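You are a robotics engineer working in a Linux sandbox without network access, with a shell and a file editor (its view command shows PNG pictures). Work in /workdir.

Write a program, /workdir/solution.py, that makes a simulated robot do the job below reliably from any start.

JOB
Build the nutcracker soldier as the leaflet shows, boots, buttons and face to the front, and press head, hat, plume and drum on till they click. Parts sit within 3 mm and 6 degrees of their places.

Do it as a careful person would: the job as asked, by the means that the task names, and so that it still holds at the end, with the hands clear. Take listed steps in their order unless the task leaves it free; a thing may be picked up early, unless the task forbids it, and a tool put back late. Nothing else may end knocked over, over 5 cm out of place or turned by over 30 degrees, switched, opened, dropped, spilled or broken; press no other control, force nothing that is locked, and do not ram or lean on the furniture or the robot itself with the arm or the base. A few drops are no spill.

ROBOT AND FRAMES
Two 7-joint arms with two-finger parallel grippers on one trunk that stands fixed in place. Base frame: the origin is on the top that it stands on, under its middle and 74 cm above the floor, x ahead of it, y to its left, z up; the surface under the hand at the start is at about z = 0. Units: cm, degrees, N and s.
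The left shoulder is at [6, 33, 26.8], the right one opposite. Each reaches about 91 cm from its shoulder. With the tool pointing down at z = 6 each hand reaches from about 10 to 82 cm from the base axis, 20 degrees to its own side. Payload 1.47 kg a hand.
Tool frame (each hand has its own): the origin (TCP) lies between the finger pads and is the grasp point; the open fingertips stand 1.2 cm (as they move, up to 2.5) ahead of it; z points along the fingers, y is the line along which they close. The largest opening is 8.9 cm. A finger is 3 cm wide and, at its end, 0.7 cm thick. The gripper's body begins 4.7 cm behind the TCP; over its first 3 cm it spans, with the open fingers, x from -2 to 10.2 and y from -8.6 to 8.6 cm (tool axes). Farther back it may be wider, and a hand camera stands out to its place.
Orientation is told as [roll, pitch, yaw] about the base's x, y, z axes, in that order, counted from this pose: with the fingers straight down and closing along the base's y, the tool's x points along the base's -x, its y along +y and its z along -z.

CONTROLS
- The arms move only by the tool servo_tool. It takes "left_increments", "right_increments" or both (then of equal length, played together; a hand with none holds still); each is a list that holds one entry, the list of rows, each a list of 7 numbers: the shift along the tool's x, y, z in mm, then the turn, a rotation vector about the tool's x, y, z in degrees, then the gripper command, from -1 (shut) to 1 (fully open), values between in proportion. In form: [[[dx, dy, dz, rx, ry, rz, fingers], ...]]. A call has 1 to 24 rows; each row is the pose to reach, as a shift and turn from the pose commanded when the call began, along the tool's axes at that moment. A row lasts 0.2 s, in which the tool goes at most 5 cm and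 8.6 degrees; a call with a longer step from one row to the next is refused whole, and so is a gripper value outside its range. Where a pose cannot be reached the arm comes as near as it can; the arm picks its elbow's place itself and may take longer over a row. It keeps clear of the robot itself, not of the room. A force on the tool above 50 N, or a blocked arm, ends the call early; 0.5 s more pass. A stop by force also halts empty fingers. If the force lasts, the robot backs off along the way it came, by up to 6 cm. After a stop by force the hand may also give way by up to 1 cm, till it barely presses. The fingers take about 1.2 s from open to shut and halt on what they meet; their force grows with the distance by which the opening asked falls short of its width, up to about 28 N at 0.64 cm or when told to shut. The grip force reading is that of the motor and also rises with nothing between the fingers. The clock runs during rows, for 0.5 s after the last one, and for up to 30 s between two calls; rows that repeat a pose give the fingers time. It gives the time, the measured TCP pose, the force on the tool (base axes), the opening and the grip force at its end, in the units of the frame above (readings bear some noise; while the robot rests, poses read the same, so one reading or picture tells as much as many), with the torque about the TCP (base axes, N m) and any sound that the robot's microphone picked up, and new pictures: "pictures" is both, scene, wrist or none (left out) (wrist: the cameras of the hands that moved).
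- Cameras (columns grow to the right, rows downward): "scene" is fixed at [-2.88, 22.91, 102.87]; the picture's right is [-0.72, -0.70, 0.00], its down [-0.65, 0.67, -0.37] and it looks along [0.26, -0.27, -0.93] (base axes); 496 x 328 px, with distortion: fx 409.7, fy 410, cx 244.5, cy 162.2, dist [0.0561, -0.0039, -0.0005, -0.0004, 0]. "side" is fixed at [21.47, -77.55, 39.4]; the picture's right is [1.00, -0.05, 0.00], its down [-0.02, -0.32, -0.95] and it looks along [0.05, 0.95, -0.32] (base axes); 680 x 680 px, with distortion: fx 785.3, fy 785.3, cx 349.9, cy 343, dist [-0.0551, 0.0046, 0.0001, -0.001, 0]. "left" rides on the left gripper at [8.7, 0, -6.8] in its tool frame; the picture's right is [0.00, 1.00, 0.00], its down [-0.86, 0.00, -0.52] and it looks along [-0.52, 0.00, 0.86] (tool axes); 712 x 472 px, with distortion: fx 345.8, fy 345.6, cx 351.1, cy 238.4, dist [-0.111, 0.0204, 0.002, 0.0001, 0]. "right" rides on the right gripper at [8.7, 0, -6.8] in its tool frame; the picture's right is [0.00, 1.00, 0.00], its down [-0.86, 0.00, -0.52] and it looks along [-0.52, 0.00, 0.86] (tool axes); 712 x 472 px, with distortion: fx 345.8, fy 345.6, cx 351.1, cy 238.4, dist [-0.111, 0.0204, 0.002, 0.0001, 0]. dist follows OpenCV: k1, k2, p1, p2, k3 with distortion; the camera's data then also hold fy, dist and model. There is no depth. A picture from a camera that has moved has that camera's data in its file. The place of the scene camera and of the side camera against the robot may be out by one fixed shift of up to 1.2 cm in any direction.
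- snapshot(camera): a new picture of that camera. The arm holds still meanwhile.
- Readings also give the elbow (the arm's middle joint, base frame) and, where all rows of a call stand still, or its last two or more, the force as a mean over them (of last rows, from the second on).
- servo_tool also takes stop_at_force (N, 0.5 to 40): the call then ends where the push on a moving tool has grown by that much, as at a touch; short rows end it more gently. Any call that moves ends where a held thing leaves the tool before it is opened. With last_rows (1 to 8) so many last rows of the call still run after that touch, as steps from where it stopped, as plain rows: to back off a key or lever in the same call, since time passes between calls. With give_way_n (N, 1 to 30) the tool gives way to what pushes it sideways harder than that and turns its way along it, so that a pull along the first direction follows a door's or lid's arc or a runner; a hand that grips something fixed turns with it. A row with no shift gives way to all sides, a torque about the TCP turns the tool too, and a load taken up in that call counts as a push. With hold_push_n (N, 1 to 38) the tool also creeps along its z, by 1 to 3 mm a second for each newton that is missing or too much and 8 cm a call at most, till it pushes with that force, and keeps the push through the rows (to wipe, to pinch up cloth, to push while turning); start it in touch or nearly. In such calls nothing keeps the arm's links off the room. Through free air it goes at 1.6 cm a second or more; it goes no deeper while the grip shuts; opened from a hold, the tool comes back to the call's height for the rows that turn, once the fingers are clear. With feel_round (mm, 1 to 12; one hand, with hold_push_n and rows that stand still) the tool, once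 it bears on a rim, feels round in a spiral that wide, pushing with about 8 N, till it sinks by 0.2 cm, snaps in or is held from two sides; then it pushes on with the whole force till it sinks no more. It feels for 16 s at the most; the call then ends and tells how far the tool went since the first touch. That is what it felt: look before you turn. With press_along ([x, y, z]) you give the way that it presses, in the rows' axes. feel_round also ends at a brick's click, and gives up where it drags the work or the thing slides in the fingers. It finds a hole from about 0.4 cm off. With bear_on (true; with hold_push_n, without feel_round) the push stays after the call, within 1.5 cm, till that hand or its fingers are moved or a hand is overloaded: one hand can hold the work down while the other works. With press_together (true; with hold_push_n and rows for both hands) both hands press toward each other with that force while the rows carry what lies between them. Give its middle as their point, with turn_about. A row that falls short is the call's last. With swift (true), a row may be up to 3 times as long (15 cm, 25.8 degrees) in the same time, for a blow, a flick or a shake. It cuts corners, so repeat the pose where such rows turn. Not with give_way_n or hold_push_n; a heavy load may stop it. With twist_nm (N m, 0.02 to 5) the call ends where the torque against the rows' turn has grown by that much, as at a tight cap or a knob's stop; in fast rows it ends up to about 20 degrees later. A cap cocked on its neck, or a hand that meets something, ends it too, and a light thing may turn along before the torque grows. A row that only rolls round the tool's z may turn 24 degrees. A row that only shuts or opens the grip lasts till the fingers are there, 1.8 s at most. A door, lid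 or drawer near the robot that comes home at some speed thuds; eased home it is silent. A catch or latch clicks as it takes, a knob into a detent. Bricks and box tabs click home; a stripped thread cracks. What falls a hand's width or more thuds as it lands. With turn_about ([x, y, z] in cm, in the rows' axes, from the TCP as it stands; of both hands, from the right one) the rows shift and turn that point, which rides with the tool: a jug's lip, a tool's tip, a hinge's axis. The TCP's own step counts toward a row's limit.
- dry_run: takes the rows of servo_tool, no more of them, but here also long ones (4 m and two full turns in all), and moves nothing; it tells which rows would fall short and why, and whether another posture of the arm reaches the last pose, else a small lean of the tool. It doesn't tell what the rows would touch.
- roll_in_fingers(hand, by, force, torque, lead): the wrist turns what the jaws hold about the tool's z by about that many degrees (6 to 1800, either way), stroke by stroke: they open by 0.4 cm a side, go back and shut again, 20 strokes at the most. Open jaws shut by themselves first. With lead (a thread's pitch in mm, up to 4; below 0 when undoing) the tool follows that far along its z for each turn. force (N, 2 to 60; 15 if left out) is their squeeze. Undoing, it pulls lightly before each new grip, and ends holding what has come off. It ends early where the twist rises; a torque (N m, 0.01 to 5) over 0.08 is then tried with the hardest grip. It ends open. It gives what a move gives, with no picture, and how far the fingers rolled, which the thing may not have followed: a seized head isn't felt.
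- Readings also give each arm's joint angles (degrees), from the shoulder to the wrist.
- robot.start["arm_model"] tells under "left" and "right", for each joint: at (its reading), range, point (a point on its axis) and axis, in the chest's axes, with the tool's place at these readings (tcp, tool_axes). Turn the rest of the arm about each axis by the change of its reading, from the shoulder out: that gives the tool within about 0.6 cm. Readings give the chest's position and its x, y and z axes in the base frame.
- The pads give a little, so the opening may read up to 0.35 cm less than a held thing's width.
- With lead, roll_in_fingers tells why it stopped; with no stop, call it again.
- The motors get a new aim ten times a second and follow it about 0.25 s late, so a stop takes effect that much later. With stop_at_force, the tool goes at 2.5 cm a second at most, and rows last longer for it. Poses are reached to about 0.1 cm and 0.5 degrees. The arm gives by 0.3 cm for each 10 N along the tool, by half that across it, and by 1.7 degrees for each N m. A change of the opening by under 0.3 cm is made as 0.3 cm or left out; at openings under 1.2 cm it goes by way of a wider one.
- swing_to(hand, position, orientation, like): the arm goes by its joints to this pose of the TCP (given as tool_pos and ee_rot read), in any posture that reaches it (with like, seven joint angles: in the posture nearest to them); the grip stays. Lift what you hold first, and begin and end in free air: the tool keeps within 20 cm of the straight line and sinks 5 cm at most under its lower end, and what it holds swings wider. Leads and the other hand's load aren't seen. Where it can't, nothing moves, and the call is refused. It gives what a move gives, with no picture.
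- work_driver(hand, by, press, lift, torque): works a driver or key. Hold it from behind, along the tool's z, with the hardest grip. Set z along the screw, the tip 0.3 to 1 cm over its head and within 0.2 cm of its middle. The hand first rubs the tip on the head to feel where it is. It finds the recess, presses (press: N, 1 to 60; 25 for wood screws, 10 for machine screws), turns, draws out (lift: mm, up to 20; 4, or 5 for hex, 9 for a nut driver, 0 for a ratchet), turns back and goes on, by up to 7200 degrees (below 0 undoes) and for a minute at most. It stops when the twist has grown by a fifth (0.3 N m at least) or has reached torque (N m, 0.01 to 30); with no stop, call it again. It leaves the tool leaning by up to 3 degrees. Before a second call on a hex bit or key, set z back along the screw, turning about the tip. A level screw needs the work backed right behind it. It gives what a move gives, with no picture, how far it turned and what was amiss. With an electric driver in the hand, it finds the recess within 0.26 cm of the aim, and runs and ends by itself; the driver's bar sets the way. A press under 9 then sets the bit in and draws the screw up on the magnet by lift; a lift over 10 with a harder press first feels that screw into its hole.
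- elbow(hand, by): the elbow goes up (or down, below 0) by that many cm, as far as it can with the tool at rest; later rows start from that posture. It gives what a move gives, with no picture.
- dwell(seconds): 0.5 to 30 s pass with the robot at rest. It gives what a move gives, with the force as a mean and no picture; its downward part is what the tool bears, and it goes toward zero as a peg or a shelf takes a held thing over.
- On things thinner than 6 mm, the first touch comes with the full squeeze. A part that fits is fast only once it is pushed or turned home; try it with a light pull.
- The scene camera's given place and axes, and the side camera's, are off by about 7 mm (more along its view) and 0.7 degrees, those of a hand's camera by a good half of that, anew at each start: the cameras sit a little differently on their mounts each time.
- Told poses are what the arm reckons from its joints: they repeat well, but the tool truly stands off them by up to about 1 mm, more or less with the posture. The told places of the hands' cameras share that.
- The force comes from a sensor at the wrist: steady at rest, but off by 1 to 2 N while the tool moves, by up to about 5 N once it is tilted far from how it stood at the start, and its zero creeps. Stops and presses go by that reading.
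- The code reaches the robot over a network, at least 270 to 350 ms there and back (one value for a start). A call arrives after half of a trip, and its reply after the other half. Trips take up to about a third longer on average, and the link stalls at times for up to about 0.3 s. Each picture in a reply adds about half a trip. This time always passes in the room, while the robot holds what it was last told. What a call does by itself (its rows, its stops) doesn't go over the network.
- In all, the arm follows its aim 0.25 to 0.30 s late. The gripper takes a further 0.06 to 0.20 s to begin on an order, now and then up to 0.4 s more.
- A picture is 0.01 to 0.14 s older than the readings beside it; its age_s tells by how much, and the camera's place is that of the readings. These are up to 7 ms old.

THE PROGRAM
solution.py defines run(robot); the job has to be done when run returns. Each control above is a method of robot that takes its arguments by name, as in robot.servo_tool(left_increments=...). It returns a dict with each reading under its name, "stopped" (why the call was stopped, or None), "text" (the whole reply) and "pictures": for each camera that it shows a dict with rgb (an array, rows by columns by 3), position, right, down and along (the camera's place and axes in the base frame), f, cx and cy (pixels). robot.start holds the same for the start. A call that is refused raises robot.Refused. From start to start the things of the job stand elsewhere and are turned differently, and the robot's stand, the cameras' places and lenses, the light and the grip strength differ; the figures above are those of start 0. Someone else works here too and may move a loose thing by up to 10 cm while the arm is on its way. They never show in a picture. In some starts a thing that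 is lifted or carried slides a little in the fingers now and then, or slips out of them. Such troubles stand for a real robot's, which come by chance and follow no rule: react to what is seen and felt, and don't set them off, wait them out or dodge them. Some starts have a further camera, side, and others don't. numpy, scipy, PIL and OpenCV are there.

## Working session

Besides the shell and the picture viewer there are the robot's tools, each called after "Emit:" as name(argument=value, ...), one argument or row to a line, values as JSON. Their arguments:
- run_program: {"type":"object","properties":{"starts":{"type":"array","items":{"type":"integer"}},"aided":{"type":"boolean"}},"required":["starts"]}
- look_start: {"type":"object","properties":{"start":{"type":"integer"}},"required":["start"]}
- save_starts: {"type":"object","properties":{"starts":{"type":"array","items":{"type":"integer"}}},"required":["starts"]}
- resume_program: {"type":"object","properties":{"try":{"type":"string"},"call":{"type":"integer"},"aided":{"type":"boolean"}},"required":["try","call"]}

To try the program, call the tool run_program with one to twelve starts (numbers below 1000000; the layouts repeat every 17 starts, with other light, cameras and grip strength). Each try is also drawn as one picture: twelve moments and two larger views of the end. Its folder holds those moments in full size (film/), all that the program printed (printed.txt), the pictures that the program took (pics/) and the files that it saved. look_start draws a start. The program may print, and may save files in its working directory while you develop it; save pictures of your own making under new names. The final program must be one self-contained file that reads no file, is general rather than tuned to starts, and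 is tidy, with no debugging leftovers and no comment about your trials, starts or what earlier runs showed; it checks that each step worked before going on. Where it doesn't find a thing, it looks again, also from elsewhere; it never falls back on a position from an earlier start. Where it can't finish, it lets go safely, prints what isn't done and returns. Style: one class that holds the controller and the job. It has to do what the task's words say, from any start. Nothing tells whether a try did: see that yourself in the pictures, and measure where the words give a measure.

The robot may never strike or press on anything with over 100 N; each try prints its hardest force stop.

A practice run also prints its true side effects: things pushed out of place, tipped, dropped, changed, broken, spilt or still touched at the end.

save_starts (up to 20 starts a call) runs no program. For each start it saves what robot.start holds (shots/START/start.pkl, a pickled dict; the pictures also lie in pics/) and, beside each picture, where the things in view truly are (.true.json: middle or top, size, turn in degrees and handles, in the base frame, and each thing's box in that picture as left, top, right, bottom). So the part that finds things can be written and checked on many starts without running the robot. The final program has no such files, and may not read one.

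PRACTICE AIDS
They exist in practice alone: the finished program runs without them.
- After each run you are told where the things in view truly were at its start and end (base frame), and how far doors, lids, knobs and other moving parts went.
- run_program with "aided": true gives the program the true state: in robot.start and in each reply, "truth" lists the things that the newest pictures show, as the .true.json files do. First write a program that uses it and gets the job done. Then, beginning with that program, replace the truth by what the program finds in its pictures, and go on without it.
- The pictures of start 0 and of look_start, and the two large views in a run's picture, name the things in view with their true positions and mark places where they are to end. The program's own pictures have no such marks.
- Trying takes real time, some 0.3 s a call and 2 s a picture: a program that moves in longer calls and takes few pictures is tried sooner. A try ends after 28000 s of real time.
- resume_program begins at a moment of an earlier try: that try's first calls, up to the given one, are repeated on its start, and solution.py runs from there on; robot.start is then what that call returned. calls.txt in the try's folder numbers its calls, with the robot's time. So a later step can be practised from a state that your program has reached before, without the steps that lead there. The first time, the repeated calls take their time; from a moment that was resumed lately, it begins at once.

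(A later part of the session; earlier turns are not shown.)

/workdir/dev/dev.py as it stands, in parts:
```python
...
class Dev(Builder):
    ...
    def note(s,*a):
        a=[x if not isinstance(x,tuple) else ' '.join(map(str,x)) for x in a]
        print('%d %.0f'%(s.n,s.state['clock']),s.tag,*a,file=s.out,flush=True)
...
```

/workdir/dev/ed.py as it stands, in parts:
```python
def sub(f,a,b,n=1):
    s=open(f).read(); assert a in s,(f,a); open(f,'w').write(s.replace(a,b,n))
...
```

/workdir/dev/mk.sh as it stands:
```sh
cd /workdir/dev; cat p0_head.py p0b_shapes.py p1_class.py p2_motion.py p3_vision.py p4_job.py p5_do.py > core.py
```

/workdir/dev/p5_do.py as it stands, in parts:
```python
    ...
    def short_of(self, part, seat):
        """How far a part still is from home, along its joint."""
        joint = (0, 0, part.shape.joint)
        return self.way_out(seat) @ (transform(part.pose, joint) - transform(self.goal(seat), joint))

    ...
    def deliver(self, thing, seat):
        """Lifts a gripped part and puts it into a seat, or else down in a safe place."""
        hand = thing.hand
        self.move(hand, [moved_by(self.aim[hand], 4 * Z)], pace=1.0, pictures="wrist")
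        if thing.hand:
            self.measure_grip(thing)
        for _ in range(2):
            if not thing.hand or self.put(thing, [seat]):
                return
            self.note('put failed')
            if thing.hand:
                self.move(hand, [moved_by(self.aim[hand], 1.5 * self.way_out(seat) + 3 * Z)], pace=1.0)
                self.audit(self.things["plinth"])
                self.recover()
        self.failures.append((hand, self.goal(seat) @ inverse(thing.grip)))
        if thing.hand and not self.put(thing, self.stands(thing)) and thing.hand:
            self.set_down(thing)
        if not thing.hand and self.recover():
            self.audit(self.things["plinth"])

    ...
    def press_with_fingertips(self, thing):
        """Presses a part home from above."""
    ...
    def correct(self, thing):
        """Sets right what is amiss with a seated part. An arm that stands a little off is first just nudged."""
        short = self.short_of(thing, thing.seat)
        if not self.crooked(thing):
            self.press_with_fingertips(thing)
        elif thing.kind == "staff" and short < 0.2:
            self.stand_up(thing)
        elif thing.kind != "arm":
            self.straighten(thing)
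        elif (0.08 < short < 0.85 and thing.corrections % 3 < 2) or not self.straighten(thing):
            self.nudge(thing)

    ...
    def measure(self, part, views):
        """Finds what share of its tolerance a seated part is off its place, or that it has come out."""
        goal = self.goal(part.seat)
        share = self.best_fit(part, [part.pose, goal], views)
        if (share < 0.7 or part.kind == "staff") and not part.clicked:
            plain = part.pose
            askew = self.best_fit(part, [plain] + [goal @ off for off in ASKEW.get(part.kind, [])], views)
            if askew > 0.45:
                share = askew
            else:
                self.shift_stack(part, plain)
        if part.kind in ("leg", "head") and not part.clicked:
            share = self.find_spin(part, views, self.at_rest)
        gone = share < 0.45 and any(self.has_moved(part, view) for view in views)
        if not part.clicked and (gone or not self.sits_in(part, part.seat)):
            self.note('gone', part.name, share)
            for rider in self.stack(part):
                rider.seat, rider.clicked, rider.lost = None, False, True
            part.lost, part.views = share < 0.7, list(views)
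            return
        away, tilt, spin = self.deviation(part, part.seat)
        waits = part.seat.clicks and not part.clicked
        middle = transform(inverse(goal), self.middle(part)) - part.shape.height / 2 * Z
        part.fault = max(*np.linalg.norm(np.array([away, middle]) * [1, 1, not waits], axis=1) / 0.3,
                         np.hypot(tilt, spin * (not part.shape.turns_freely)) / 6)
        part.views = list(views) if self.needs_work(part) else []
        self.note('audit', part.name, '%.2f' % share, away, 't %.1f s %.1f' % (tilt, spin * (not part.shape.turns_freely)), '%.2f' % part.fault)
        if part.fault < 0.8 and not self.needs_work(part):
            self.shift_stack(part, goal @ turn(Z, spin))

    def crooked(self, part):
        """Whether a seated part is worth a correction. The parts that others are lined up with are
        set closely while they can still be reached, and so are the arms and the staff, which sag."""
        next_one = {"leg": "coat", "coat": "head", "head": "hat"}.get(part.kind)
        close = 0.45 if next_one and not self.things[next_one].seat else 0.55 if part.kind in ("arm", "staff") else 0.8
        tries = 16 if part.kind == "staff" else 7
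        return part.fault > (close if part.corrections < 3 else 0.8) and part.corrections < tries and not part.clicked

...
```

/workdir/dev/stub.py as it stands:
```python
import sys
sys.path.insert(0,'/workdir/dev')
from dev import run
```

View /workdir/runs/035_start142/film.png

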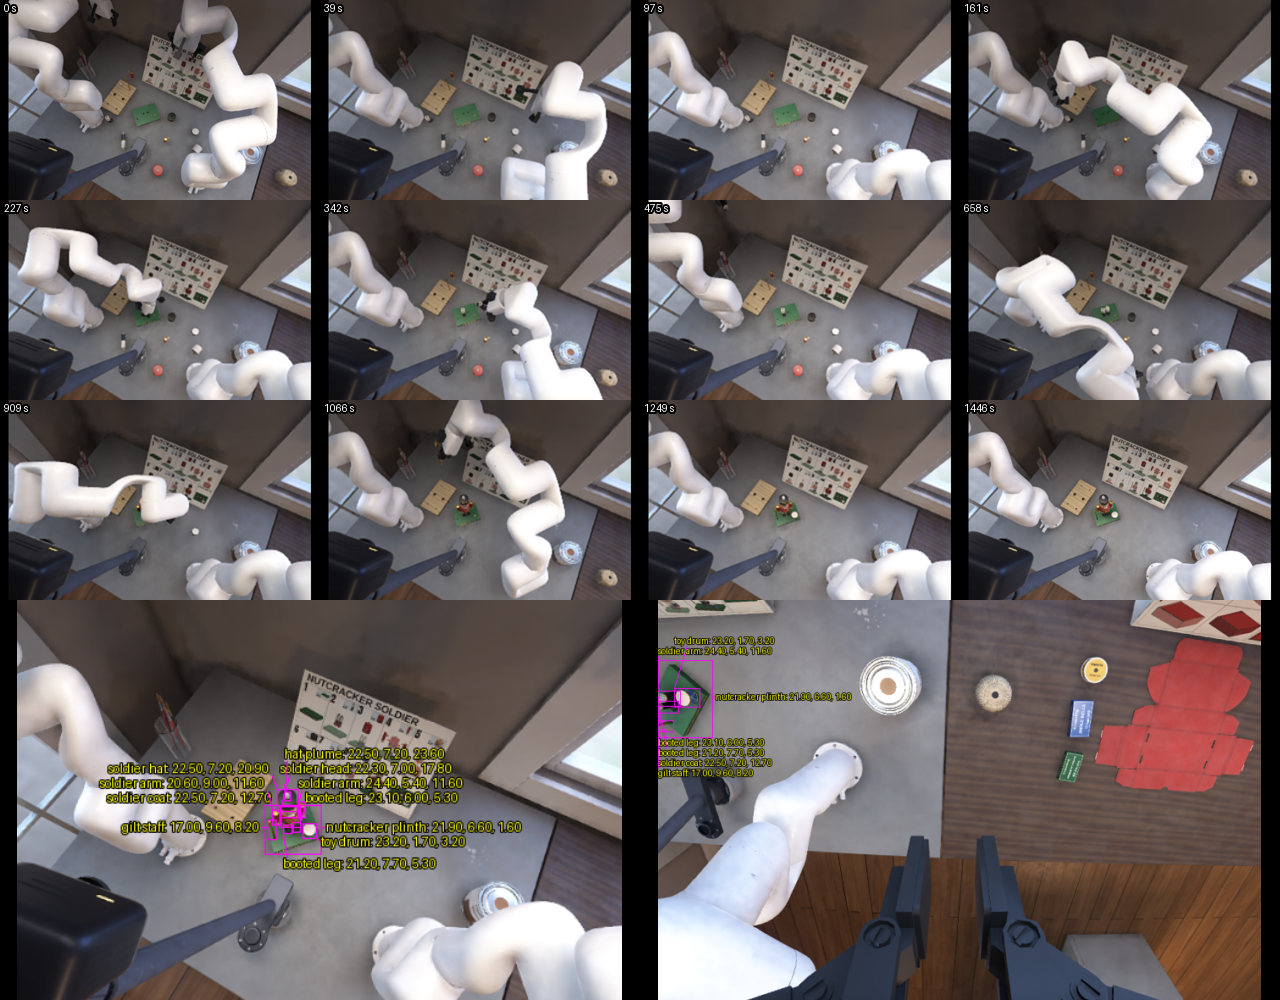

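```bash
cd /workdir/dev; sed -n 198,267p p2_motion.py; sed -n 1,236p p4_job.py; cat final.py
```

```text
    def tool(self, hand):
        pose = shift(*self.state[hand + "_tool_pos"])
        pose[:3, :3] = Rotation.from_euler("xyz", self.state[hand + "_ee_rot"], degrees=True).as_matrix()
        return pose @ TOOL_DOWN

    def joints(self, hand):
        return np.array(self.state[hand + "_joint angles"], float)

    def opening(self, hand):
        return float(self.state[hand + "_opening"])

    def force(self, hand):
        return np.array(self.state[hand + "_wrist_force"], float)

    def load(self, hand):
        return next((thing for thing in self.things.values() if thing.hand == hand), None)

    def call(self, control, **arguments):
        """Runs a control, and keeps track of clicks and of what the hands hold."""
        reply = getattr(self.robot, control)(**arguments)
        if "left_tool_pos" in reply:
            self.state = reply
        self.snaps += any(sound in str(reply.get("heard")) for sound in ("snap", "click"))
        for thing in self.things.values():
            if thing.hand:
                self.shift_stack(thing, self.tool(thing.hand) @ thing.grip)
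                if self.opening(thing.hand) < max(0.4 * thing.gripped, thing.gripped - 0.8):
                    self.note('DROPPED', thing.name)
                    self.dropped.append((thing.hand, thing))
                    thing.hand, thing.seat, thing.lost = None, None, True
                    thing.pose = shift(*thing.pose[:2, 3])
        return reply

    def servo(self, hand, poses, **options):
        """Runs rows through these poses, and keeps track of the pose that is commanded.

        The arm lands a little beside its aim each time, so the aim is known better than one
        reading tells it.
        """
        steps, before = inverse(self.aim[hand]) @ poses, self.force(hand)
        fingers = np.full((len(steps), 1), np.clip(2 * self.asked[hand] / FULL_OPENING - 1, -1, 1))
        rows = np.hstack([10 * steps[:, :3, 3], rotation_vector(steps), fingers]).tolist()
        reply = self.call("servo_tool", **{hand + "_increments": [rows + rows[-1:]]}, **options)
        miss = untwist(inverse(poses[-1]) @ self.tool(hand))
        pushing = max(np.linalg.norm(before), np.linalg.norm(self.force(hand))) > 4
        astray = np.linalg.norm(miss * [1, 1, 1, 0.2, 0.2, 0.2]) > (1.6 if pushing else 0.35)
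        if reply["stopped"] or astray or "hold_push_n" in options:
            self.aim[hand], self.landings[hand] = self.tool(hand), 1
        elif pushing:
            self.aim[hand] = poses[-1]
        else:
            self.landings[hand] += 1
            self.aim[hand] = poses[-1] @ twist(miss / min(self.landings[hand], 8))
        return reply

    def move(self, hand, waypoints, pace=4.4, pictures="none", **options):
        """Moves the tool in straight lines through the waypoints, 'pace' cm a row; tells if it got through."""
        poses = densify([self.aim[hand], *waypoints], pace, min(7.0, 4 * pace + 1))[1:]
        while len(poses):
            count = min(len(poses), 23, 1 + np.argmax(np.append(gap(poses[0], poses)[1], 180) > 150))
            now, poses = poses[:count], poses[count:]
            reply = self.servo(hand, now, pictures="none" if len(poses) else pictures, **options)
            if reply["stopped"] or (len(poses) and not self.arrived(hand, now[-1])):
                return False
        return True

    def set_fingers(self, hand, opening):
        self.asked[hand] = opening
        self.servo(hand, self.aim[hand][None], pictures="none")

    # ------------------------------------------------------------------- keeping track

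    def picture(self, hand):
        if hand not in self.state.get("pictures", {}):
            self.state = {**self.state, "pictures": self.call("snapshot", camera=hand)["pictures"]}
        return self.view_from(hand, self.state["pictures"][hand])

    def observe(self, hand):
        """Takes in this hand's newest picture, and notes things that have left their places."""
        view = self.picture(hand)
        self.backdrop([view])
        gain = (view.costs[TABLE] - np.take_along_axis(view.costs, view.behind[None], 0)[0]).clip(-3, 3)
        shown = [(view.owner == number) & ~np.isin(view.behind, (WHITE, SKIN)) for number in range(len(THINGS))]
        for thing, cells in zip(self.things.values(), shown):
            if not (thing.hand or thing.seat or thing.name in REGIONS) and cells.sum() > 250:
                thing.lost |= gain[cells].mean(dtype=float) < -0.5 and self.has_moved(thing, view)
        return view

    def has_moved(self, thing, view):
        """Whether the view shows that a thing is gone from its place, or lies beside it."""
        self.backdrop([view], skip=[thing.name])
        steps = 0.4 * np.array(list(product(range(-8, 9), range(-8, 9), [0])))
        merit, shown = self.likeness(thing.shape, moved_by([thing.pose] * len(steps), steps), [view], 3)
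        near = np.abs(steps).max(1) < 0.5
        area = shown[near].mean()
        if area < 100 or merit[near].max() > max(-0.3 * area, merit.max() - 0.4 * area):
            return False
        return merit.max() > 0.3 * area or self.edges_shown(thing, view) < 0.4

    def edges_shown(self, thing, view):
        """The share of a thing's edges that the view shows where they are expected."""
        pose = thing.pose
        share = self.fit([Record(things=[thing], frame=pose, slack=(0.1, 0.1, 0.1, 1, 1, 3))], [view], (4, 2))[0]
        thing.pose = pose
        return share

    def refind(self, thing, views, within, decoys=()):
        """Gives a lost thing its likeliest pose round its place; tells whether that can be trusted."""
        middle = self.middle(thing)[:2].clip(*np.transpose(WHOLE_TABLE))
        region = [(max(low, at - within), min(high, at + within)) for (low, high), at in zip(WHOLE_TABLE, middle)]
        self.backdrop(views, skip=[other.name for other in self.stack(thing) + self.lost_things()])
        for view, decoy in product(views, decoys):
            self.cover(view, Record(name=thing.name, shape=BLOT, pose=shift(*decoy)))
        poses = self.guesses(thing, views, region)
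        if not thing.shape.tilts:
            poses = poses[:1] @ spins(Z, [0, 180])
            poses = poses[[np.argmin(gap(thing.pose, poses)[1])]]
        return self.choose(thing, poses, views)

    def look_for(self, thing, views, within, decoys=()):
        """Looks for a lost thing in the views, but not at the decoys, and then closely if it has
        fallen or is in doubt; gives the place where it seemed to be."""
        last, rack = thing.pose, self.things["rack"]
        self.backdrop(views)
        if not rack.lost:
            self.fit([self.at_rest(rack)], views, (6, 3))
        found, place = self.refind(thing, views, within, decoys), self.middle(thing)
        self.note('refind', thing.name, found, self.middle(thing), '%.0f' % angle_between(thing.pose[:3, 2], Z))
        if thing.kind in STEPS and not (found and thing.pose[2, 2] > 0.97 and gap(last, thing.pose)[0] < 3):
            close = self.views_of(place, self.all_round(), 50, 21)
            views = close + views[:8 * (len(close) < 3)]
            found = self.refind(thing, views, 4.0)
            self.note('closely', thing.name, found, len(close), self.middle(thing), '%.0f' % angle_between(thing.pose[:3, 2], Z))
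        thing.lost, thing.views, thing.studied = not found, list(views), False
        if thing.lost:
            self.shift_stack(thing, last)
        for seat in self.free_seats(thing) if found else []:
            if self.sits_in(thing, seat):
                thing.seat, thing.fault = seat, 1.0
        return place

    @staticmethod
    def middle(thing):
        return transform(thing.pose, (0, 0, thing.shape.height / 2))

    def lost_things(self):
        return [thing for thing in self.things.values() if thing.lost]

    def views_of(self, target, headings, slope=55, distance=26, hands=HANDS):
        """Pictures of a place from these headings, by the loaded hand or else the handier one."""
        views = []
        hands = [hand for hand in HANDS if self.load(hand)] or hands
        for heading in headings:
            plans = []
            for hand in hands:
                poses, grid = self.viewpoints(hand, target, heading + np.arange(-45, 46, 15),
                                              (slope, slope + 15), (distance, distance + 5, distance + 12))
                balls = self.carried_balls(hand)
                costs = np.abs(grid - [heading, slope, distance]) @ [1 / 30, 1 / 15, 1 / 6] + self.parked(hand)
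                costs[self.room(poses, balls, enough=2.0) < 1.5] = np.inf
                plans.append(self.cheapest(hand, poses[:, None], costs, balls, self.parked_balls(OTHER[hand])))
            plan = min(filter(None, plans), key=lambda each: each.cost, default=None)
            if plan and plan.cost < MARGINAL and self.park(OTHER[plan.hand]) and self.travel(plan.hand, plan, "wrist"):
                views.append(self.observe(plan.hand))
        return views

    def all_round(self):
        return self.random.uniform(0, 120) + np.array([0, 120, 240])

    def recover(self):
        """Finds lost things again, near their last places or anywhere on the table; tells if it did."""
        self.empty_hands()
        for places in (2, 3, 5):
            for thing in self.lost_things():
                views = self.views_of(thing.pose[:3, 3] * [1, 1, 0], self.all_round())
                if len(views) > 1:
                    self.look_for(thing, views, 13.0)
            views = self.survey() if self.lost_things() else []
            for thing in self.lost_things():
                decoys = []
                while thing.lost and len(decoys) < places:
                    decoys.append(self.look_for(thing, views, np.inf, decoys))
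        return not self.lost_things()

    def facing(self, thing):
        """The heading along which a camera looks at a thing's marks."""
        toward = thing.pose[:3, :3] @ (0.6 * Z - thing.shape.front[0])
        return np.degrees(np.arctan2(toward[1], toward[0]))

    def study(self, thing):
        """Measures closely which way a loose part is turned, from where its marks show."""
        close = []
        for _ in range(3 * bool(thing.shape.marks)):
            before = thing.pose
            views = self.views_of(transform(before, (0, 0, thing.shape.marks.points[:, 2].mean())),
                                  self.facing(thing) + np.array([-35, 35]), 40, 18)
            thing.lost |= any(self.has_moved(thing, view) for view in views)
            if thing.lost:
                return
            close += views
            thing.views = list(close) if len(close) > 1 else thing.views + views
            self.fit([self.at_rest(thing)], thing.views, (6, 3))
            self.find_spin(thing, thing.views, self.at_rest)
            if gap(before, thing.pose)[1] < 30:
                break
        thing.studied = True

    def inspect(self, thing, view):
        """Corrects a part's pose with a close view, or notes that it is not there."""
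        thing.lost |= not thing.seat and self.has_moved(thing, view)
        if not thing.lost:
            thing.views = thing.views[-7:] + [view]
            self.fit([self.at_rest(thing)], thing.views, (4, 2))

    def held(self, thing, slack=TAKEN):
        """A held part, with its slack across the pads, along the closing line and along its axis."""
        tool, axis = self.tool(thing.hand), thing.pose[:3, 2]
        pads = transform(tool, (0, 0, fingertip(thing.shape.width) - 1.2))
        middle = thing.pose[:3, 3] + axis * (axis @ (pads - thing.pose[:3, 3]))
        across = unit(np.cross(tool[:3, 1], axis))
        return Record(things=[thing], frame=frame(across, np.cross(axis, across), axis, middle), slack=slack)

    def measure_grip(self, thing):
        """Measures how a part that was just taken sits in the fingers, which may have rolled it."""
        view = self.picture(thing.hand)
        self.backdrop([view])
        self.fit([self.held(thing, TAKEN * [1, 1, 1, 1, 1, 0.01])], [view], (6, 3))
        if self.find_spin(thing, [view], self.held) > 0.6:
            thing.taken = inverse(self.tool(thing.hand)) @ thing.pose
        self.note('grip', untwist(inverse(thing.grip) @ thing.taken))
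        self.check_grip(thing, view)

    def check_grip(self, thing, view):
        """Measures whether a part has slid in the fingers, unless other things hide much of it."""
        tool, shown = self.tool(thing.hand), []
        for skip in (THINGS, [thing.name]):
            self.backdrop([view], skip)
            shown.append(self.likeness(thing.shape, thing.pose[None], [view])[1][0])
        if shown[1] < 0.7 * shown[0]:
            self.note('hidden', '%.2f' % (shown[1] / shown[0]))
            return
        before = thing.pose = tool @ thing.taken
        firm, pivot = self.held(thing, FIRM), self.held(thing).frame
        share = self.fit([firm], [view], (4, 3, 2))[0]
        thing.grip = inverse(tool) @ thing.pose
        self.note('firm', '%.2f %.0f' % (share, firm.score), untwist(inverse(thing.taken) @ thing.grip))
        for pose in self.slipped_poses(thing, before, pivot, view, shown[1]) if share < 0.85 else ():
            thing.pose = pose
            loose = self.held(thing, SLIPPED)
            found = self.fit([loose], [view], (6, 3, 2))[0]
            if found > max(share + 0.12, 0.6) and loose.score > firm.score + 10:
                self.note('SLID', '%.2f %.0f' % (found, loose.score), untwist(inverse(before) @ thing.pose))
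                thing.grip = thing.taken = inverse(tool) @ thing.pose
                share, firm = found, loose
            if share > 0.65:
                break
        thing.pose = tool @ thing.grip

    def slipped_poses(self, thing, before, pivot, view, shown):
        """Where a held part may have slid: to where its colours show, or just along its axis."""
        for scales in ((1.0, 0.4, 0.15), (3.0, 1.5, 0.6, 0.2)):
            steps = np.zeros(6)
            for scale in scales:
                steps = steps + np.insert(self.random.normal(size=(200, 6)), 0, 0, axis=0) * SLIPPED * scale
                poses = np.array([pivot @ twist(step) @ inverse(pivot) @ before for step in steps])
                merit, area = self.likeness(thing.shape, poses, [view], 2)
                doubt = 0.02 * np.sum((steps / SLIPPED / scales[0]) ** 2, 1)
                best = np.argmax(merit / (area + 0.3 * shown + 1) - doubt)
                steps = steps[best]
            yield poses[best]
        for along in (-0.3, 0.3, -0.6, 0.6, -0.9, 0.9, -1.2, -1.5, -1.8):
            yield before @ shift(z=along)

    def check_base(self, seat, view):
        """Measures where the base of a seat stands; tells whether it was seen.

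        From above the figure hides its plinth, so there it is only shifted, not turned.
        """
        base = self.things[seat.base]
        if not base.seat:
            return self.fit([self.at_rest(base)], [view], (8, 4, 2))[0] > 0.35
        shares = []
        for thing, give, reaches in ((self.things["plinth"], 0.2, (8, 4)), (base, 0.05, (4, 2))):
            group = Record(things=self.stack(thing), frame=base.pose, slack=(give, give, 0.004, 0.02, 0.02, 0.02))
            shares += self.fit([group], [view], reaches)
        self.note('base', np.array(shares))
        return max(shares) > 0.3

    def survey_views(self, hand, stations):
        views = []
        self.park(OTHER[hand])
        for x, y, heading in stations:
            pose = shift(x, y, 36) @ turn(Z, heading) @ TOOL_DOWN
            plan = self.cheapest(hand, pose[None, None], np.zeros(1), self.carried_balls(hand),
                                 self.robot_balls(OTHER[hand]))
            if plan and self.travel(hand, plan, "wrist"):
                views.append(self.picture(hand))
        return views

    def survey(self):
        """Pictures of the whole table, from each hand in turn."""
        stations = np.array([(24, 14, 0), (28, 24, 90), (32, 22, 180), (28, 32, 270)])
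        return self.survey_views("left", stations) + self.survey_views("right", stations * [1, -1, -1])

    # --------------------------------------------------------------- planning a transfer

"""core.py without its development notes -> final solution"""
import ast,re,sys
src=open('/workdir/dev/core.py').read().split('\n'); drop=set()
for n in ast.walk(ast.parse('\n'.join(src))):
    if isinstance(n,ast.Expr) and isinstance(n.value,ast.Call) and isinstance(n.value.func,ast.Attribute) and n.value.func.attr in('note','checkpoint'):
        drop|=set(range(n.lineno-1,n.end_lineno))
out='\n'.join(l for i,l in enumerate(src) if i not in drop)
ast.parse(out); assert 'self.note' not in out and 'checkpoint' not in out
open(sys.argv[1] if len(sys.argv)>1 else '/workdir/solution.py','w').write(out)
print(len(out.split('\n')),'lines; longest',max(map(len,out.split('\n'))))
```

```bash
cd /workdir/dev; cat > x3.py <<'E'
from ed import *
sub('p2_motion.py','''                    self.note('DROPPED', thing.name)
''','''                    self.note('DROPPED', thing.name)
                    print(f"The {thing.kind} slipped out of the fingers.")
''')
sub('p4_job.py','''        thing.pose = tool @ thing.grip

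    def slipped_poses''','''        thing.pose = tool @ thing.grip
        if not np.allclose(tool @ thing.taken, before):
            print(f"The {thing.kind} slid in the fingers.")

    def slipped_poses''')
sub('p5_do.py','''            self.note('gone', part.name, share)
''','''            self.note('gone', part.name, share)
            print(f"The {part.kind} has come out of its seat.")
''')
sub('p5_do.py','''            self.note('put failed')
''','''            self.note('put failed')
            print(f"The {thing.kind} is not in its seat yet.")
''')
sub('p5_do.py','''        short = self.short_of(thing, thing.seat)
        if not self.crooked(thing):
            self.press_with_fingertips(thing)
''','''        short = self.short_of(thing, thing.seat)
        print(f"The {thing.kind} " + ("is not true yet." if self.crooked(thing) else "has not clicked yet."))
        if not self.crooked(thing):
            self.press_with_fingertips(thing)
''')
E
PYTHONPATH=. python x3.py; sh mk.sh; sh bak.sh; cat e11.py; sed 's/from dev import run/from e11 import run/' stub.py > ../solution.py; cat ../solution.py
```

```text
"""drop injection: a carried part is let fall in mid-carry, once per part with some chance"""
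from dev import *
import dev
class E(Dev):
    P=.45
    def __init__(s,robot):
        super().__init__(robot); s.rng=np.random.default_rng(int(abs(robot.start['left_tool_pos'][0]*1000))+SEED); s.done=set(); s.armed=None
    def measure_grip(s,t):
        super().measure_grip(t); s.armed=None
        if t.name not in s.done and s.rng.random()<s.P: s.armed=t; s.left=s.rng.uniform(3,35)
        s.done.add(t.name)
    def line_up(s,*a):
        s.armed=None; return super().line_up(*a)
    def call(s,control,**a):
        t=s.armed
        if t and t.hand and control=='servo_tool' and t.hand+'_increments' in a:
            h=t.hand; rows=np.array(a[h+'_increments'][0]); d=np.cumsum(np.linalg.norm(np.diff(np.vstack([[0,0,0],rows[:,:3]]),axis=0),axis=1))/10
            z=transform(s.aim[h],rows[:,:3]/10)[:,2]; hit=(d>s.left)|(z>24)
            if hit.any():
                k=hit.argmax(); rows=rows[:k+3]; rows[k:,6]=2*(t.shape.width+1.2)/FULL_OPENING-1; s.armed=None; s.note('INJECT',t.name,s.middle(t),'z %.0f'%z[k])
                rows=np.vstack([rows,rows[-1:],rows[-1:],rows[-1:]])[:24]
                super().call(control,**{h+'_increments':[rows.tolist()]},pictures='none')
                r=super().call(control,**{h+'_increments':[[[0,0,0,0,0,0,-1]]*4]},pictures=a.get('pictures','none')); r['stopped']='injected'
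                return r
            s.left-=d[-1]
        return super().call(control,**a)
SEED=0
def run(robot):
    import os
    dev.run(robot,E if int(os.getcwd().split('start')[-1])>=1000 else Dev)
import sys
sys.path.insert(0,'/workdir/dev')
from e11 import run
```

Emit:
run_program(
  starts=[1016,1017,1018,1019,1020,1021,1022,1023],
  aided=true,
)

```text
start 1016: the program ran to its end; ended at 1681 s after 557 calls; force stops 0; side effects: none; picture: runs/036_start1016/film.png
truly, at the start (base frame, cm): nutcracker plinth middle [18.6, 8.8, 1.6], turned 1.0 degrees; booted leg middle [32.1, 42.8, 3.3], turned 31.0 degrees; booted leg middle [37.4, 25.4, 4.8], turned 71.0 degrees; soldier coat middle [42.5, -21.6, 3.9], turned -164.0 degrees; soldier arm middle [43.4, 38.2, 3.7], turned -71.0 degrees; soldier arm middle [22.7, 20.8, 3.7], turned -75.0 degrees; gilt staff middle [33.7, 34.1, 8.3], turned -90.0 degrees; soldier head middle [22.4, -17.0, 1.9], turned 100.0 degrees; soldier hat middle [18.3, -4.4, 1.9], turned -90.0 degrees; hat plume middle [33.5, 39.9, 3.2], turned -91.0 degrees; toy drum middle [18.0, -11.5, 1.4], turned -57.0 degrees; nutcracker leaflet middle [51.6, 6.3, 13.3], turned -92.0 degrees; art brush middle [34.0, 63.2, 12.6], turned -72.0 degrees; art brush middle [35.0, 63.8, 12.6], turned -40.0 degrees; art brush middle [35.5, 65.5, 12.6], turned 8.0 degrees; art brush middle [34.8, 66.5, 12.5], turned 5.0 degrees
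truly, at the end (base frame, cm): nutcracker plinth middle [18.6, 8.7, 1.6], turned 2.0 degrees; booted leg middle [19.8, 9.0, 5.3], turned 1.0 degrees; booted leg middle [17.3, 8.9, 5.3], turned 2.0 degrees; soldier coat middle [18.5, 9.5, 12.7], turned 2.0 degrees; soldier arm middle [21.2, 9.7, 11.6], turned 2.0 degrees; soldier arm middle [15.8, 9.5, 11.6], turned -178.0 degrees; gilt staff middle [13.0, 7.3, 8.2], turned -178.0 degrees; soldier head middle [18.6, 9.2, 17.8], turned 3.0 degrees; soldier hat middle [18.5, 9.5, 20.9], turned -12.0 degrees; hat plume middle [18.5, 9.5, 23.6], turned -178.0 degrees; toy drum middle [23.0, 6.0, 3.2], turned -34.0 degrees
The leg slipped out of the fingers.
The leg is not in its seat yet.
The arm slipped out of the fingers.
The arm is not in its seat yet.
The head slipped out of the fingers.
The head is not in its seat yet.
The head is not in its seat yet.
The head is not in its seat yet.
The head has not clicked yet.
The arm is not true yet.
The staff is not true yet.
The staff is not true yet.
The drum slipped out of the fingers.
The drum is not in its seat yet.
The arm is not true yet.
The arm is not true yet.
The arm is not true yet.
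The soldier is built.
real 1708 cpu 186 mem 290

start 1017: the program ran to its end; ended at 1643 s after 510 calls; force stops 0; side effects: none; picture: runs/036_start1017/film.png
truly, at the start (base frame, cm): nutcracker plinth middle [35.3, 14.5, 1.6], turned 93.0 degrees; booted leg middle [53.7, 33.4, 1.1], turned -3.0 degrees; booted leg middle [24.4, 32.6, 4.8], turned 16.0 degrees; soldier coat middle [31.1, -22.8, 3.9], turned -101.0 degrees; soldier arm middle [19.9, 12.3, 3.7], turned -112.0 degrees; soldier arm middle [48.0, 22.3, 3.7], turned 29.0 degrees; gilt staff middle [35.7, 35.7, 8.3], turned -100.0 degrees; soldier head middle [30.7, -11.3, 1.9], turned -165.0 degrees; soldier hat middle [48.0, 4.4, 1.9], turned -155.0 degrees; hat plume middle [36.6, 41.6, 3.2], turned -100.0 degrees; toy drum middle [46.9, -13.6, 1.4], turned -107.0 degrees; drying rack middle [29.2, 39.8, 1.2], turned -100.0 degrees; nutcracker leaflet middle [65.4, 10.7, 13.3], turned -90.0 degrees; art brush middle [44.0, 63.2, 12.6], turned -72.0 degrees; art brush middle [45.0, 63.8, 12.6], turned -40.0 degrees; art brush middle [45.5, 65.5, 12.6], turned 8.0 degrees
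truly, at the end (base frame, cm): nutcracker plinth middle [35.2, 16.2, 1.6], turned 93.0 degrees; booted leg middle [35.0, 14.9, 5.3], turned 91.0 degrees; booted leg middle [34.9, 17.5, 5.3], turned 92.0 degrees; soldier coat middle [34.4, 16.2, 12.7], turned 92.0 degrees; soldier arm middle [34.4, 18.9, 11.6], turned 90.0 degrees; soldier arm middle [34.5, 13.5, 11.6], turned -90.0 degrees; gilt staff middle [36.6, 10.7, 8.2], turned -145.0 degrees; soldier head middle [34.7, 16.2, 17.8], turned 91.0 degrees; soldier hat middle [34.4, 16.2, 20.9], turned -64.0 degrees; hat plume middle [34.4, 16.2, 23.6], turned 38.0 degrees; toy drum middle [37.8, 20.6, 3.2], turned -78.0 degrees
The leg slipped out of the fingers.
The leg is not in its seat yet.
The leg slid in the fingers.
The leg is not true yet.
The arm slipped out of the fingers.
The arm is not in its seat yet.
The arm slid in the fingers.
The head has not clicked yet.
The hat slipped out of the fingers.
The hat is not in its seat yet.
The plume slid in the fingers.
The drum slipped out of the fingers.
The drum is not in its seat yet.
The arm is not true yet.
The soldier is built.
real 1638 cpu 215 mem 292

start 1018: the program ran to its end; ended at 2074 s after 579 calls; force stops 0; side effects: none; picture: runs/036_start1018/film.png
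truly, at the start (base frame, cm): nutcracker plinth middle [44.2, 13.6, 1.6], turned 70.0 degrees; booted leg middle [15.2, 44.2, 1.1], turned -100.0 degrees; booted leg middle [34.3, 49.0, 4.8], turned 25.0 degrees; soldier coat middle [12.2, -0.4, 3.9], turned 75.0 degrees; soldier arm middle [28.7, 16.2, 3.7], turned 5.0 degrees; soldier arm middle [50.6, 25.9, 3.7], turned 162.0 degrees; gilt staff middle [48.8, 35.8, 8.3], turned -98.0 degrees; soldier head middle [31.1, -12.7, 1.9], turned -13.0 degrees; soldier hat middle [48.2, -4.2, 1.9], turned 110.0 degrees; hat plume middle [49.5, 41.7, 3.2], turned -98.0 degrees; toy drum middle [39.1, -10.7, 1.4], turned -60.0 degrees; drying rack middle [42.2, 39.7, 1.2], turned -98.0 degrees; art brush middle [44.0, 63.2, 12.6], turned -72.0 degrees; art brush middle [45.0, 63.8, 12.6], turned -40.0 degrees; wood stain tin middle [41.5, -34.0, 5.9], turned -105.0 degrees; nutcracker leaflet middle [65.2, 18.8, 13.3], turned -89.0 degrees
truly, at the end (base frame, cm): nutcracker plinth middle [44.0, 13.4, 1.6], turned 70.0 degrees; booted leg middle [43.4, 12.3, 5.3], turned 69.0 degrees; booted leg middle [44.2, 14.7, 5.3], turned 72.0 degrees; soldier coat middle [43.3, 13.6, 12.7], turned 70.0 degrees; soldier arm middle [42.4, 11.1, 11.6], turned -112.0 degrees; soldier arm middle [44.2, 16.1, 11.6], turned 71.0 degrees; gilt staff middle [43.2, 7.7, 8.2], turned 161.0 degrees; soldier head middle [43.6, 13.5, 17.8], turned 70.0 degrees; soldier hat middle [43.3, 13.6, 20.9], turned 131.0 degrees; hat plume middle [43.3, 13.6, 23.6], turned 99.0 degrees; toy drum middle [48.2, 16.5, 3.2], turned 10.0 degrees
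The leg slipped out of the fingers.
The leg is not in its seat yet.
The leg is not true yet.
The leg slipped out of the fingers.
The leg is not in its seat yet.
The arm slipped out of the fingers.
The arm is not in its seat yet.
The arm slid in the fingers.
The head has not clicked yet.
The hat slid in the fingers.
The arm is not true yet.
The staff slipped out of the fingers.
The staff is not in its seat yet.
The staff is not in its seat yet.
The staff is not in its seat yet.
The staff is not true yet.
The arm is not true yet.
The soldier is built.
real 2106 cpu 420 mem 466

start 1019: the program ran to its end; ended at 1631 s after 391 calls; force stops 0; side effects: none; picture: runs/036_start1019/film.png
truly, at the start (base frame, cm): nutcracker plinth middle [20.3, -2.7, 1.6], turned 157.0 degrees; booted leg middle [19.6, 13.9, 1.0], turned -1.0 degrees; booted leg middle [35.7, 35.7, 1.0], turned 161.0 degrees; soldier coat middle [11.7, 12.1, 3.9], turned -93.0 degrees; soldier arm middle [5.0, 14.3, 3.7], turned -119.0 degrees; soldier arm middle [48.1, 31.7, 3.7], turned 125.0 degrees; gilt staff middle [34.1, 21.1, 8.3], turned -98.0 degrees; soldier head middle [24.5, -14.8, 2.6], turned -125.0 degrees; soldier hat middle [35.3, -10.9, 1.9], turned -75.0 degrees; hat plume middle [34.8, 27.0, 3.2], turned -98.0 degrees; toy drum middle [19.5, -22.2, 1.4], turned -113.0 degrees; art brush middle [34.0, 53.2, 12.6], turned -72.0 degrees; art brush middle [35.0, 53.8, 12.6], turned -40.0 degrees; drying rack middle [27.4, 24.9, 1.2], turned -98.0 degrees; art brush middle [35.5, 55.5, 12.6], turned 8.0 degrees; art brush middle [34.8, 56.5, 12.5], turned 5.0 degrees
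truly, at the end (base frame, cm): nutcracker plinth middle [20.4, -2.6, 1.6], turned 157.0 degrees; booted leg middle [19.1, -2.4, 5.3], turned 156.0 degrees; booted leg middle [21.4, -3.4, 5.3], turned 158.0 degrees; soldier coat middle [20.1, -3.4, 12.7], turned 157.0 degrees; soldier arm middle [5.0, 14.3, 3.7], turned -119.0 degrees; soldier arm middle [57.5, 23.3, 2.0], turned 49.0 degrees; gilt staff middle [33.7, 20.9, 8.3], turned -97.0 degrees; soldier head middle [24.5, -14.8, 2.6], turned -125.0 degrees; soldier hat middle [35.3, -10.9, 1.9], turned -75.0 degrees; hat plume middle [34.8, 26.9, 3.2], turned -98.0 degrees; toy drum middle [19.5, -22.2, 1.4], turned -113.0 degrees
The arm slipped out of the fingers.
The arm is not in its seat yet.
Not done: staff, plume, hat, drum, head, one arm, other arm
real 1840 cpu 491 mem 323

start 1020: the program ran to its end; ended at 1443 s after 461 calls; force stops 0; side effects: none; picture: runs/036_start1020/film.png
truly, at the start (base frame, cm): nutcracker plinth middle [27.9, 0.7, 1.6], turned -99.0 degrees; booted leg middle [27.8, 38.4, 1.1], turned 180.0 degrees; booted leg middle [21.4, 11.7, 4.8], turned -87.0 degrees; soldier coat middle [13.2, -0.2, 3.9], turned -19.0 degrees; soldier arm middle [4.2, 7.6, 3.7], turned 60.0 degrees; soldier arm middle [20.4, 35.2, 0.7], turned -81.0 degrees; gilt staff middle [28.7, 19.1, 8.3], turned -90.0 degrees; soldier head middle [18.4, -24.3, 2.6], turned -114.0 degrees; soldier hat middle [13.3, -13.8, 1.9], turned -120.0 degrees; hat plume middle [28.5, 25.0, 3.2], turned -90.0 degrees; toy drum middle [35.1, -27.6, 1.4], turned -72.0 degrees; nutcracker leaflet middle [50.3, 3.5, 13.3], turned -91.0 degrees; drying rack middle [21.5, 22.0, 1.2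], turned -90.0 degrees; art brush middle [29.0, 48.2, 12.6], turned -72.0 degrees; art brush middle [30.0, 48.8, 12.6], turned -40.0 degrees; art brush middle [30.5, 50.5, 12.6], turned 8.0 degrees
truly, at the end (base frame, cm): nutcracker plinth middle [28.0, 0.6, 1.6], turned -99.0 degrees; booted leg middle [28.1, -0.7, 5.3], turned -99.0 degrees; booted leg middle [28.5, 1.8, 5.3], turned -99.0 degrees; soldier coat middle [28.8, 0.5, 12.7], turned -99.0 degrees; soldier arm middle [29.3, 3.1, 11.6], turned 82.0 degrees; soldier arm middle [28.3, -2.1, 11.6], turned -101.0 degrees; gilt staff middle [27.7, 6.3, 8.2], turned 41.0 degrees; soldier head middle [28.5, 0.5, 17.8], turned -99.0 degrees; soldier hat middle [28.8, 0.5, 20.9], turned 82.0 degrees; hat plume middle [28.8, 0.5, 23.6], turned 6.0 degrees; toy drum middle [24.6, -3.2, 3.2], turned -36.0 degrees
The leg slipped out of the fingers.
The leg is not in its seat yet.
The head has not clicked yet.
The arm is not true yet.
The staff is not true yet.
The arm is not true yet.
The soldier is built.
real 1592 cpu 294 mem 302

start 1021: the program ran to its end; ended at 1257 s after 408 calls; force stops 0; side effects: none; picture: runs/036_start1021/film.png
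truly, at the start (base frame, cm): nutcracker plinth middle [38.7, -1.9, 1.6], turned -80.0 degrees; booted leg middle [46.2, 21.0, 1.1], turned 170.0 degrees; booted leg middle [18.6, 22.6, 4.8], turned -32.0 degrees; soldier coat middle [13.8, 5.1, 3.9], turned -91.0 degrees; soldier arm middle [21.7, 6.0, 3.7], turned 104.0 degrees; soldier arm middle [29.1, 38.7, 3.7], turned 48.0 degrees; gilt staff middle [42.2, 25.1, 8.3], turned -88.0 degrees; soldier head middle [25.3, -11.0, 1.9], turned -147.0 degrees; soldier hat middle [40.5, -14.4, 1.9], turned -161.0 degrees; hat plume middle [41.8, 30.9, 3.2], turned -88.0 degrees; toy drum middle [29.6, -22.5, 1.4], turned -117.0 degrees; nutcracker leaflet middle [57.6, 7.2, 13.3], turned -89.0 degrees; drying rack middle [34.9, 27.7, 1.2], turned -88.0 degrees; art brush middle [39.0, 53.2, 12.6], turned -72.0 degrees; art brush middle [40.0, 53.8, 12.6], turned -40.0 degrees; art brush middle [40.5, 55.5, 12.6], turned 8.0 degrees
truly, at the end (base frame, cm): nutcracker plinth middle [38.8, -1.8, 1.6], turned -80.0 degrees; booted leg middle [39.3, -3.0, 5.3], turned -80.0 degrees; booted leg middle [38.9, -0.6, 5.3], turned -81.0 degrees; soldier coat middle [39.6, -1.7, 12.7], turned -80.0 degrees; soldier arm middle [39.2, 1.0, 11.6], turned 99.0 degrees; soldier arm middle [40.2, -4.4, 11.6], turned -80.0 degrees; gilt staff middle [36.7, 3.5, 8.2], turned 175.0 degrees; soldier head middle [39.4, -1.7, 17.8], turned -79.0 degrees; soldier hat middle [39.6, -1.7, 20.9], turned -154.0 degrees; hat plume middle [39.6, -1.7, 23.6], turned -144.0 degrees; toy drum middle [36.8, -6.6, 3.2], turned -47.0 degrees
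The arm slipped out of the fingers.
The arm is not in its seat yet.
The head has not clicked yet.
The hat slipped out of the fingers.
The hat is not in its seat yet.
The plume slipped out of the fingers.
The plume is not in its seat yet.
The soldier is built.
real 1250 cpu 152 mem 261

start 1022: the program ran to its end; ended at 5246 s after 1789 calls; force stops 0; side effects: none; picture: runs/036_start1022/film.png
truly, at the start (base frame, cm): nutcracker plinth middle [29.4, 5.1, 1.6], turned -149.0 degrees; booted leg middle [26.0, 45.7, 1.1], turned -149.0 degrees; booted leg middle [41.8, 41.3, 4.8], turned 42.0 degrees; soldier coat middle [23.9, -10.2, 3.9], turned -62.0 degrees; soldier arm middle [31.9, 18.0, 3.7], turned 148.0 degrees; soldier arm middle [37.7, 17.7, 3.7], turned 126.0 degrees; gilt staff middle [36.4, 28.6, 8.3], turned -82.0 degrees; soldier head middle [19.0, -18.7, 1.9], turned 132.0 degrees; soldier hat middle [34.8, -7.4, 1.9], turned -107.0 degrees; hat plume middle [35.4, 34.4, 3.2], turned -82.0 degrees; toy drum middle [39.5, -19.7, 1.4], turned -129.0 degrees; nutcracker leaflet middle [59.4, -0.8, 13.3], turned -87.0 degrees; drying rack middle [28.9, 30.5, 1.2], turned -82.0 degrees; art brush middle [39.0, 58.2, 12.6], turned -72.0 degrees; art brush middle [40.0, 58.8, 12.6], turned -40.0 degrees; art brush middle [40.5, 60.5, 12.6], turned 8.0 degrees
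truly, at the end (base frame, cm): nutcracker plinth middle [36.6, 5.2, 1.6], turned -146.0 degrees; booted leg middle [37.9, 5.7, 5.3], turned -146.0 degrees; booted leg middle [35.7, 4.3, 5.3], turned -146.0 degrees; soldier coat middle [37.1, 4.5, 12.7], turned -146.0 degrees; soldier arm middle [34.8, 3.0, 11.6], turned -145.0 degrees; soldier arm middle [39.5, 6.1, 11.6], turned 33.0 degrees; gilt staff middle [40.6, 9.3, 8.2], turned -170.0 degrees; soldier head middle [37.0, 4.8, 17.8], turned -147.0 degrees; soldier hat middle [37.1, 4.5, 20.9], turned -14.0 degrees; hat plume middle [37.1, 4.5, 23.6], turned -179.0 degrees; toy drum middle [31.5, 5.1, 3.2], turned 115.0 degrees
The leg slipped out of the fingers.
The leg is not in its seat yet.
The leg is not in its seat yet.
The leg is not in its seat yet.
The leg is not true yet.
The leg is not true yet.
The coat slipped out of the fingers.
The coat is not in its seat yet.
The arm slipped out of the fingers.
The arm is not in its seat yet.
The arm is not in its seat yet.
The arm slid in the fingers.
The head has not clicked yet.
The hat slipped out of the fingers.
The hat is not in its seat yet.
The arm is not true yet.
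The drum slipped out of the fingers.
The drum is not in its seat yet.
The drum slid in the fingers.
The drum is not in its seat yet.
The drum slid in the fingers.
The drum is not in its seat yet.
The drum slid in the fingers.
The drum is not in its seat yet.
The drum is not in its seat yet.
The arm is not true yet.
The arm is not true yet.
The drum slid in the fingers.
The drum is not in its seat yet.
The drum is not in its seat yet.
The arm is not true yet.
The drum is not in its seat yet.
The drum is not in its seat yet.
The drum slid in the fingers.
The drum slid in the fingers.
The drum is not in its seat yet.
The drum slid in the fingers.
The drum is not in its seat yet.
The arm is not true yet.
The drum slid in the fingers.
The drum is not in its seat yet.
The drum is not in its seat yet.
The drum slipped out of the fingers.
The arm is not true yet.
The arm is not true yet.
The drum slid in the fingers.
The drum is not in its seat yet.
The drum slid in the fingers.
The drum slid in the fingers.
The drum is not in its seat yet.
The drum slid in the fingers.
The drum is not in its seat yet.
The drum is not in its seat yet.
The drum is not in its seat yet.
The drum is not in its seat yet.
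The arm is not true yet.
The drum slid in the fingers.
The drum is not in its seat yet.
The drum is not in its seat yet.
The drum is not in its seat yet.
The drum is not in its seat yet.
The arm is not true yet.
The arm is not true yet.
The arm is not true yet.
The arm is not true yet.
The drum slipped out of the fingers.
The drum slid in the fingers.
The drum slid in the fingers.
The drum is not in its seat yet.
The drum is not in its seat yet.
The drum slipped out of the fingers.
The drum slid in the fingers.
Not done: other arm
real 5389 cpu 605 mem 329

start 1023: the program ran to its end; ended at 2785 s after 718 calls; force stops 0; side effects: none; picture: runs/036_start1023/film.png
truly, at the start (base frame, cm): nutcracker plinth middle [34.3, 11.5, 1.6], turned 119.0 degrees; booted leg middle [45.9, 28.8, 1.1], turned -124.0 degrees; booted leg middle [29.0, 27.7, 4.8], turned 74.0 degrees; soldier coat middle [19.9, -18.1, 3.9], turned -44.0 degrees; soldier arm middle [46.7, 51.1, 3.7], turned 119.0 degrees; soldier arm middle [48.4, 45.0, 3.7], turned -19.0 degrees; gilt staff middle [41.8, 35.6, 8.3], turned -91.0 degrees; soldier head middle [25.2, -5.8, 1.9], turned 70.0 degrees; soldier hat middle [42.6, -3.8, 1.9], turned 138.0 degrees; hat plume middle [41.8, 41.5, 3.2], turned -91.0 degrees; toy drum middle [35.9, -16.7, 1.4], turned 6.0 degrees; drying rack middle [34.7, 38.6, 1.2], turned -91.0 degrees; nutcracker leaflet middle [64.1, 15.8, 13.3], turned -90.0 degrees; art brush middle [44.0, 63.2, 12.6], turned -72.0 degrees; art brush middle [45.0, 63.8, 12.6], turned -40.0 degrees; art brush middle [45.5, 65.5, 12.6], turned 8.0 degrees
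truly, at the end (base frame, cm): nutcracker plinth middle [27.7, 15.3, 1.6], turned 118.0 degrees; booted leg middle [28.1, 14.1, 5.3], turned 119.0 degrees; booted leg middle [26.9, 16.3, 5.3], turned 118.0 degrees; soldier coat middle [27.0, 14.9, 12.7], turned 118.0 degrees; soldier arm middle [25.8, 17.3, 11.6], turned 118.0 degrees; soldier arm middle [28.3, 12.5, 11.6], turned -63.0 degrees; gilt staff middle [41.9, 35.5, 8.3], turned -90.0 degrees; soldier head middle [27.3, 15.0, 17.8], turned 118.0 degrees; soldier hat middle [27.0, 14.9, 20.9], turned -104.0 degrees; hat plume middle [39.1, 60.5, 0.7], turned -27.0 degrees; toy drum middle [35.9, -16.7, 1.4], turned 6.0 degrees
The leg slipped out of the fingers.
The leg is not in its seat yet.
The leg is not in its seat yet.
The leg is not in its seat yet.
The arm slipped out of the fingers.
The arm is not in its seat yet.
The head has not clicked yet.
The plume slipped out of the fingers.
The plume is not in its seat yet.
Not done: staff, plume, drum
real 2607 cpu 659 mem 320
```

```bash
cd /workdir/runs; grep -n "INJECT drum" 036_start1022/notes.txt; awk '/INJECT drum/{f=1} f' 036_start1022/notes.txt | grep -v "firm\|base\|line True\|hidden\|STOP" | head -75 | cut -c1-130
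```

```text
321:626 2088 drum INJECT drum [ 47.41 -25.8    5.43] z 21
626 2088 drum INJECT drum [ 47.41 -25.8    5.43] z 21
627 2092 drum HEARD thud
628 2094 drum DROPPED drum
631 2101 drum put failed
632 2104 drum recover ['drum']
638 2126 drum refind drum True [ 46.64 -19.11   1.83] 90
644 2147 drum closely drum True 3 [ 46.65 -19.11   1.84] 90
644 2147 drum still lost []
644 2147 drum plan 1.6 left plinth 3.8 [ -0.43   1.59   3.14  93.94 122.37 -25.17]
649 2164 drum inspect 0.02 0.1 []
653 2172 drum grip [ 0.01  0.04  0.04 -0.53  0.22 -0.47]
656 2183 drum SLID 0.81 84 [ 0.04 -0.35 -0.2   0.79  0.23 11.51]
658 2188 drum in [-0.57 -0.03 -1.04  0.1  -0.36  0.17] 1.20
659 2194 drum stirred 1.19
662 2199 drum in [-0.57  0.06 -1.03 -0.36  0.29  0.02] 1.16
663 2205 drum stirred 1.19
666 2211 drum in [-0.56 -0.05 -1.03 -0.22  0.08 -0.08] 1.17
667 2216 drum stirred 1.17
671 2224 drum in [-0.59 -0.01 -1.06  0.02 -0.03 -0.02] 1.22
672 2229 drum stirred 1.21
676 2237 drum in [-0.65  0.04 -1.03 -0.15  0.26  0.31] 1.21
677 2242 drum stirred 1.21
680 2248 drum in [-0.6  -0.03 -1.04 -0.09  0.13 -0.13] 1.20
681 2254 drum stirred 1.20
682 2255 drum put failed
690 2279 drum SLID 0.98 104 [ 0.04  0.29  0.12 -0.83 -0.72  8.54]
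693 2286 drum in [-0.66 -0.06 -1.21  0.11  0.05  0.05] 1.37
694 2292 drum stirred 1.37
698 2299 drum in [-0.64 -0.01 -1.18 -0.44 -0.48 -0.23] 1.36
699 2304 drum stirred 1.36
702 2310 drum in [-0.69  0.05 -1.23 -0.12  0.1   0.04] 1.40
703 2315 drum stirred 1.40
706 2321 drum in [-0.73 -0.05 -1.2  -0.25  0.04 -0.09] 1.40
707 2326 drum stirred 1.39
710 2332 drum in [-0.63 -0.05 -1.25 -0.09  0.06  0.19] 1.39
711 2337 drum stirred 1.39
715 2344 drum in [-0.67 -0.03 -1.21 -0.08  0.04 -0.19] 1.38
716 2350 drum stirred 1.38
717 2351 drum put failed
724 2374 drum SLID 0.90 148 [ 0.03  0.28 -0.58  6.61 -0.29 -2.35]
726 2379 drum in [-0.01  0.06 -0.07  0.01 -0.18  0.09] 0.06
727 2380 drum home 0.05
729 2384 drum recover ['drum']
735 2406 drum refind drum True [ 25.98 -19.97   1.38] 0
735 2406 drum still lost []
739 2420 drum audit staff 0.97 [ 0.01  0.02 -0.03] t 0.3 s 0.0 0.12
739 2420 drum audit coat 0.82 [ 0.02 -0.03  0.03] t 0.1 s -1.2 0.20
739 2420 drum audit head 0.82 [ 0.01 -0.03  0.03] t 0.1 s -0.3 0.15
739 2420 drum audit hat 0.82 [ 0.01 -0.02  0.04] t 0.3 s -0.0 0.16
739 2420 drum audit plume 0.88 [-0.01 -0.02  0.14] t 0.2 s -0.0 0.46
739 2420 drum audit one arm 0.89 [ 0.16  0.   -0.02] t 1.9 s -0.0 0.54
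739 2420 drum audit other arm 0.84 [ 0.14  0.03 -0.04] t 1.6 s -0.0 0.49
739 2420 drum audit one leg 0.80 [ 0.01  0.03 -0.03] t 0.4 s 0.5 0.18
739 2420 drum audit other leg 0.76 [ 0.03 -0.   -0.  ] t 0.2 s -0.2 0.09
739 2420 drum plan 1.6 right plinth 1.8 [  0.13   0.07   3.54 161.14  43.18 -43.18]
744 2438 drum inspect 0.03 0.0 []
748 2447 drum grip [-0.03 -0.04  0.04 -0.3   0.64  1.29]
753 2460 drum in [-0.65 -0.01 -1.2  -0.13 -0.06  0.29] 1.37
754 2465 drum stirred 1.37
758 2473 drum in [-0.63  0.04 -1.22  0.03 -0.2  -0.17] 1.37
759 2478 drum stirred 1.37
763 2485 drum in [-0.64  0.08 -1.2  -0.12  0.16 -0.15] 1.36
764 2491 drum stirred 1.37
767 2496 drum in [-0.73 -0.03 -1.16  0.11  0.03  0.35] 1.37
768 2502 drum stirred 1.37
771 2507 drum in [-0.64  0.05 -1.22 -0.09  0.04 -0.26] 1.38
772 2513 drum stirred 1.34
775 2518 drum in [-0.63 -0.04 -1.2   0.06 -0.02  0.04] 1.35
776 2524 drum stirred 1.35
777 2525 drum put failed
785 2545 drum in [-0.64 -0.01 -1.21 -0.14 -0.05  0.06] 1.37
786 2550 drum stirred 1.35
789 2556 drum in [-0.63  0.06 -1.19  0.27 -0.05  0.11] 1.35
790 2561 drum stirred 1.35
793 2567 drum in [-0.59 -0.02 -1.22  0.1  -0.01  0.14] 1.36
```

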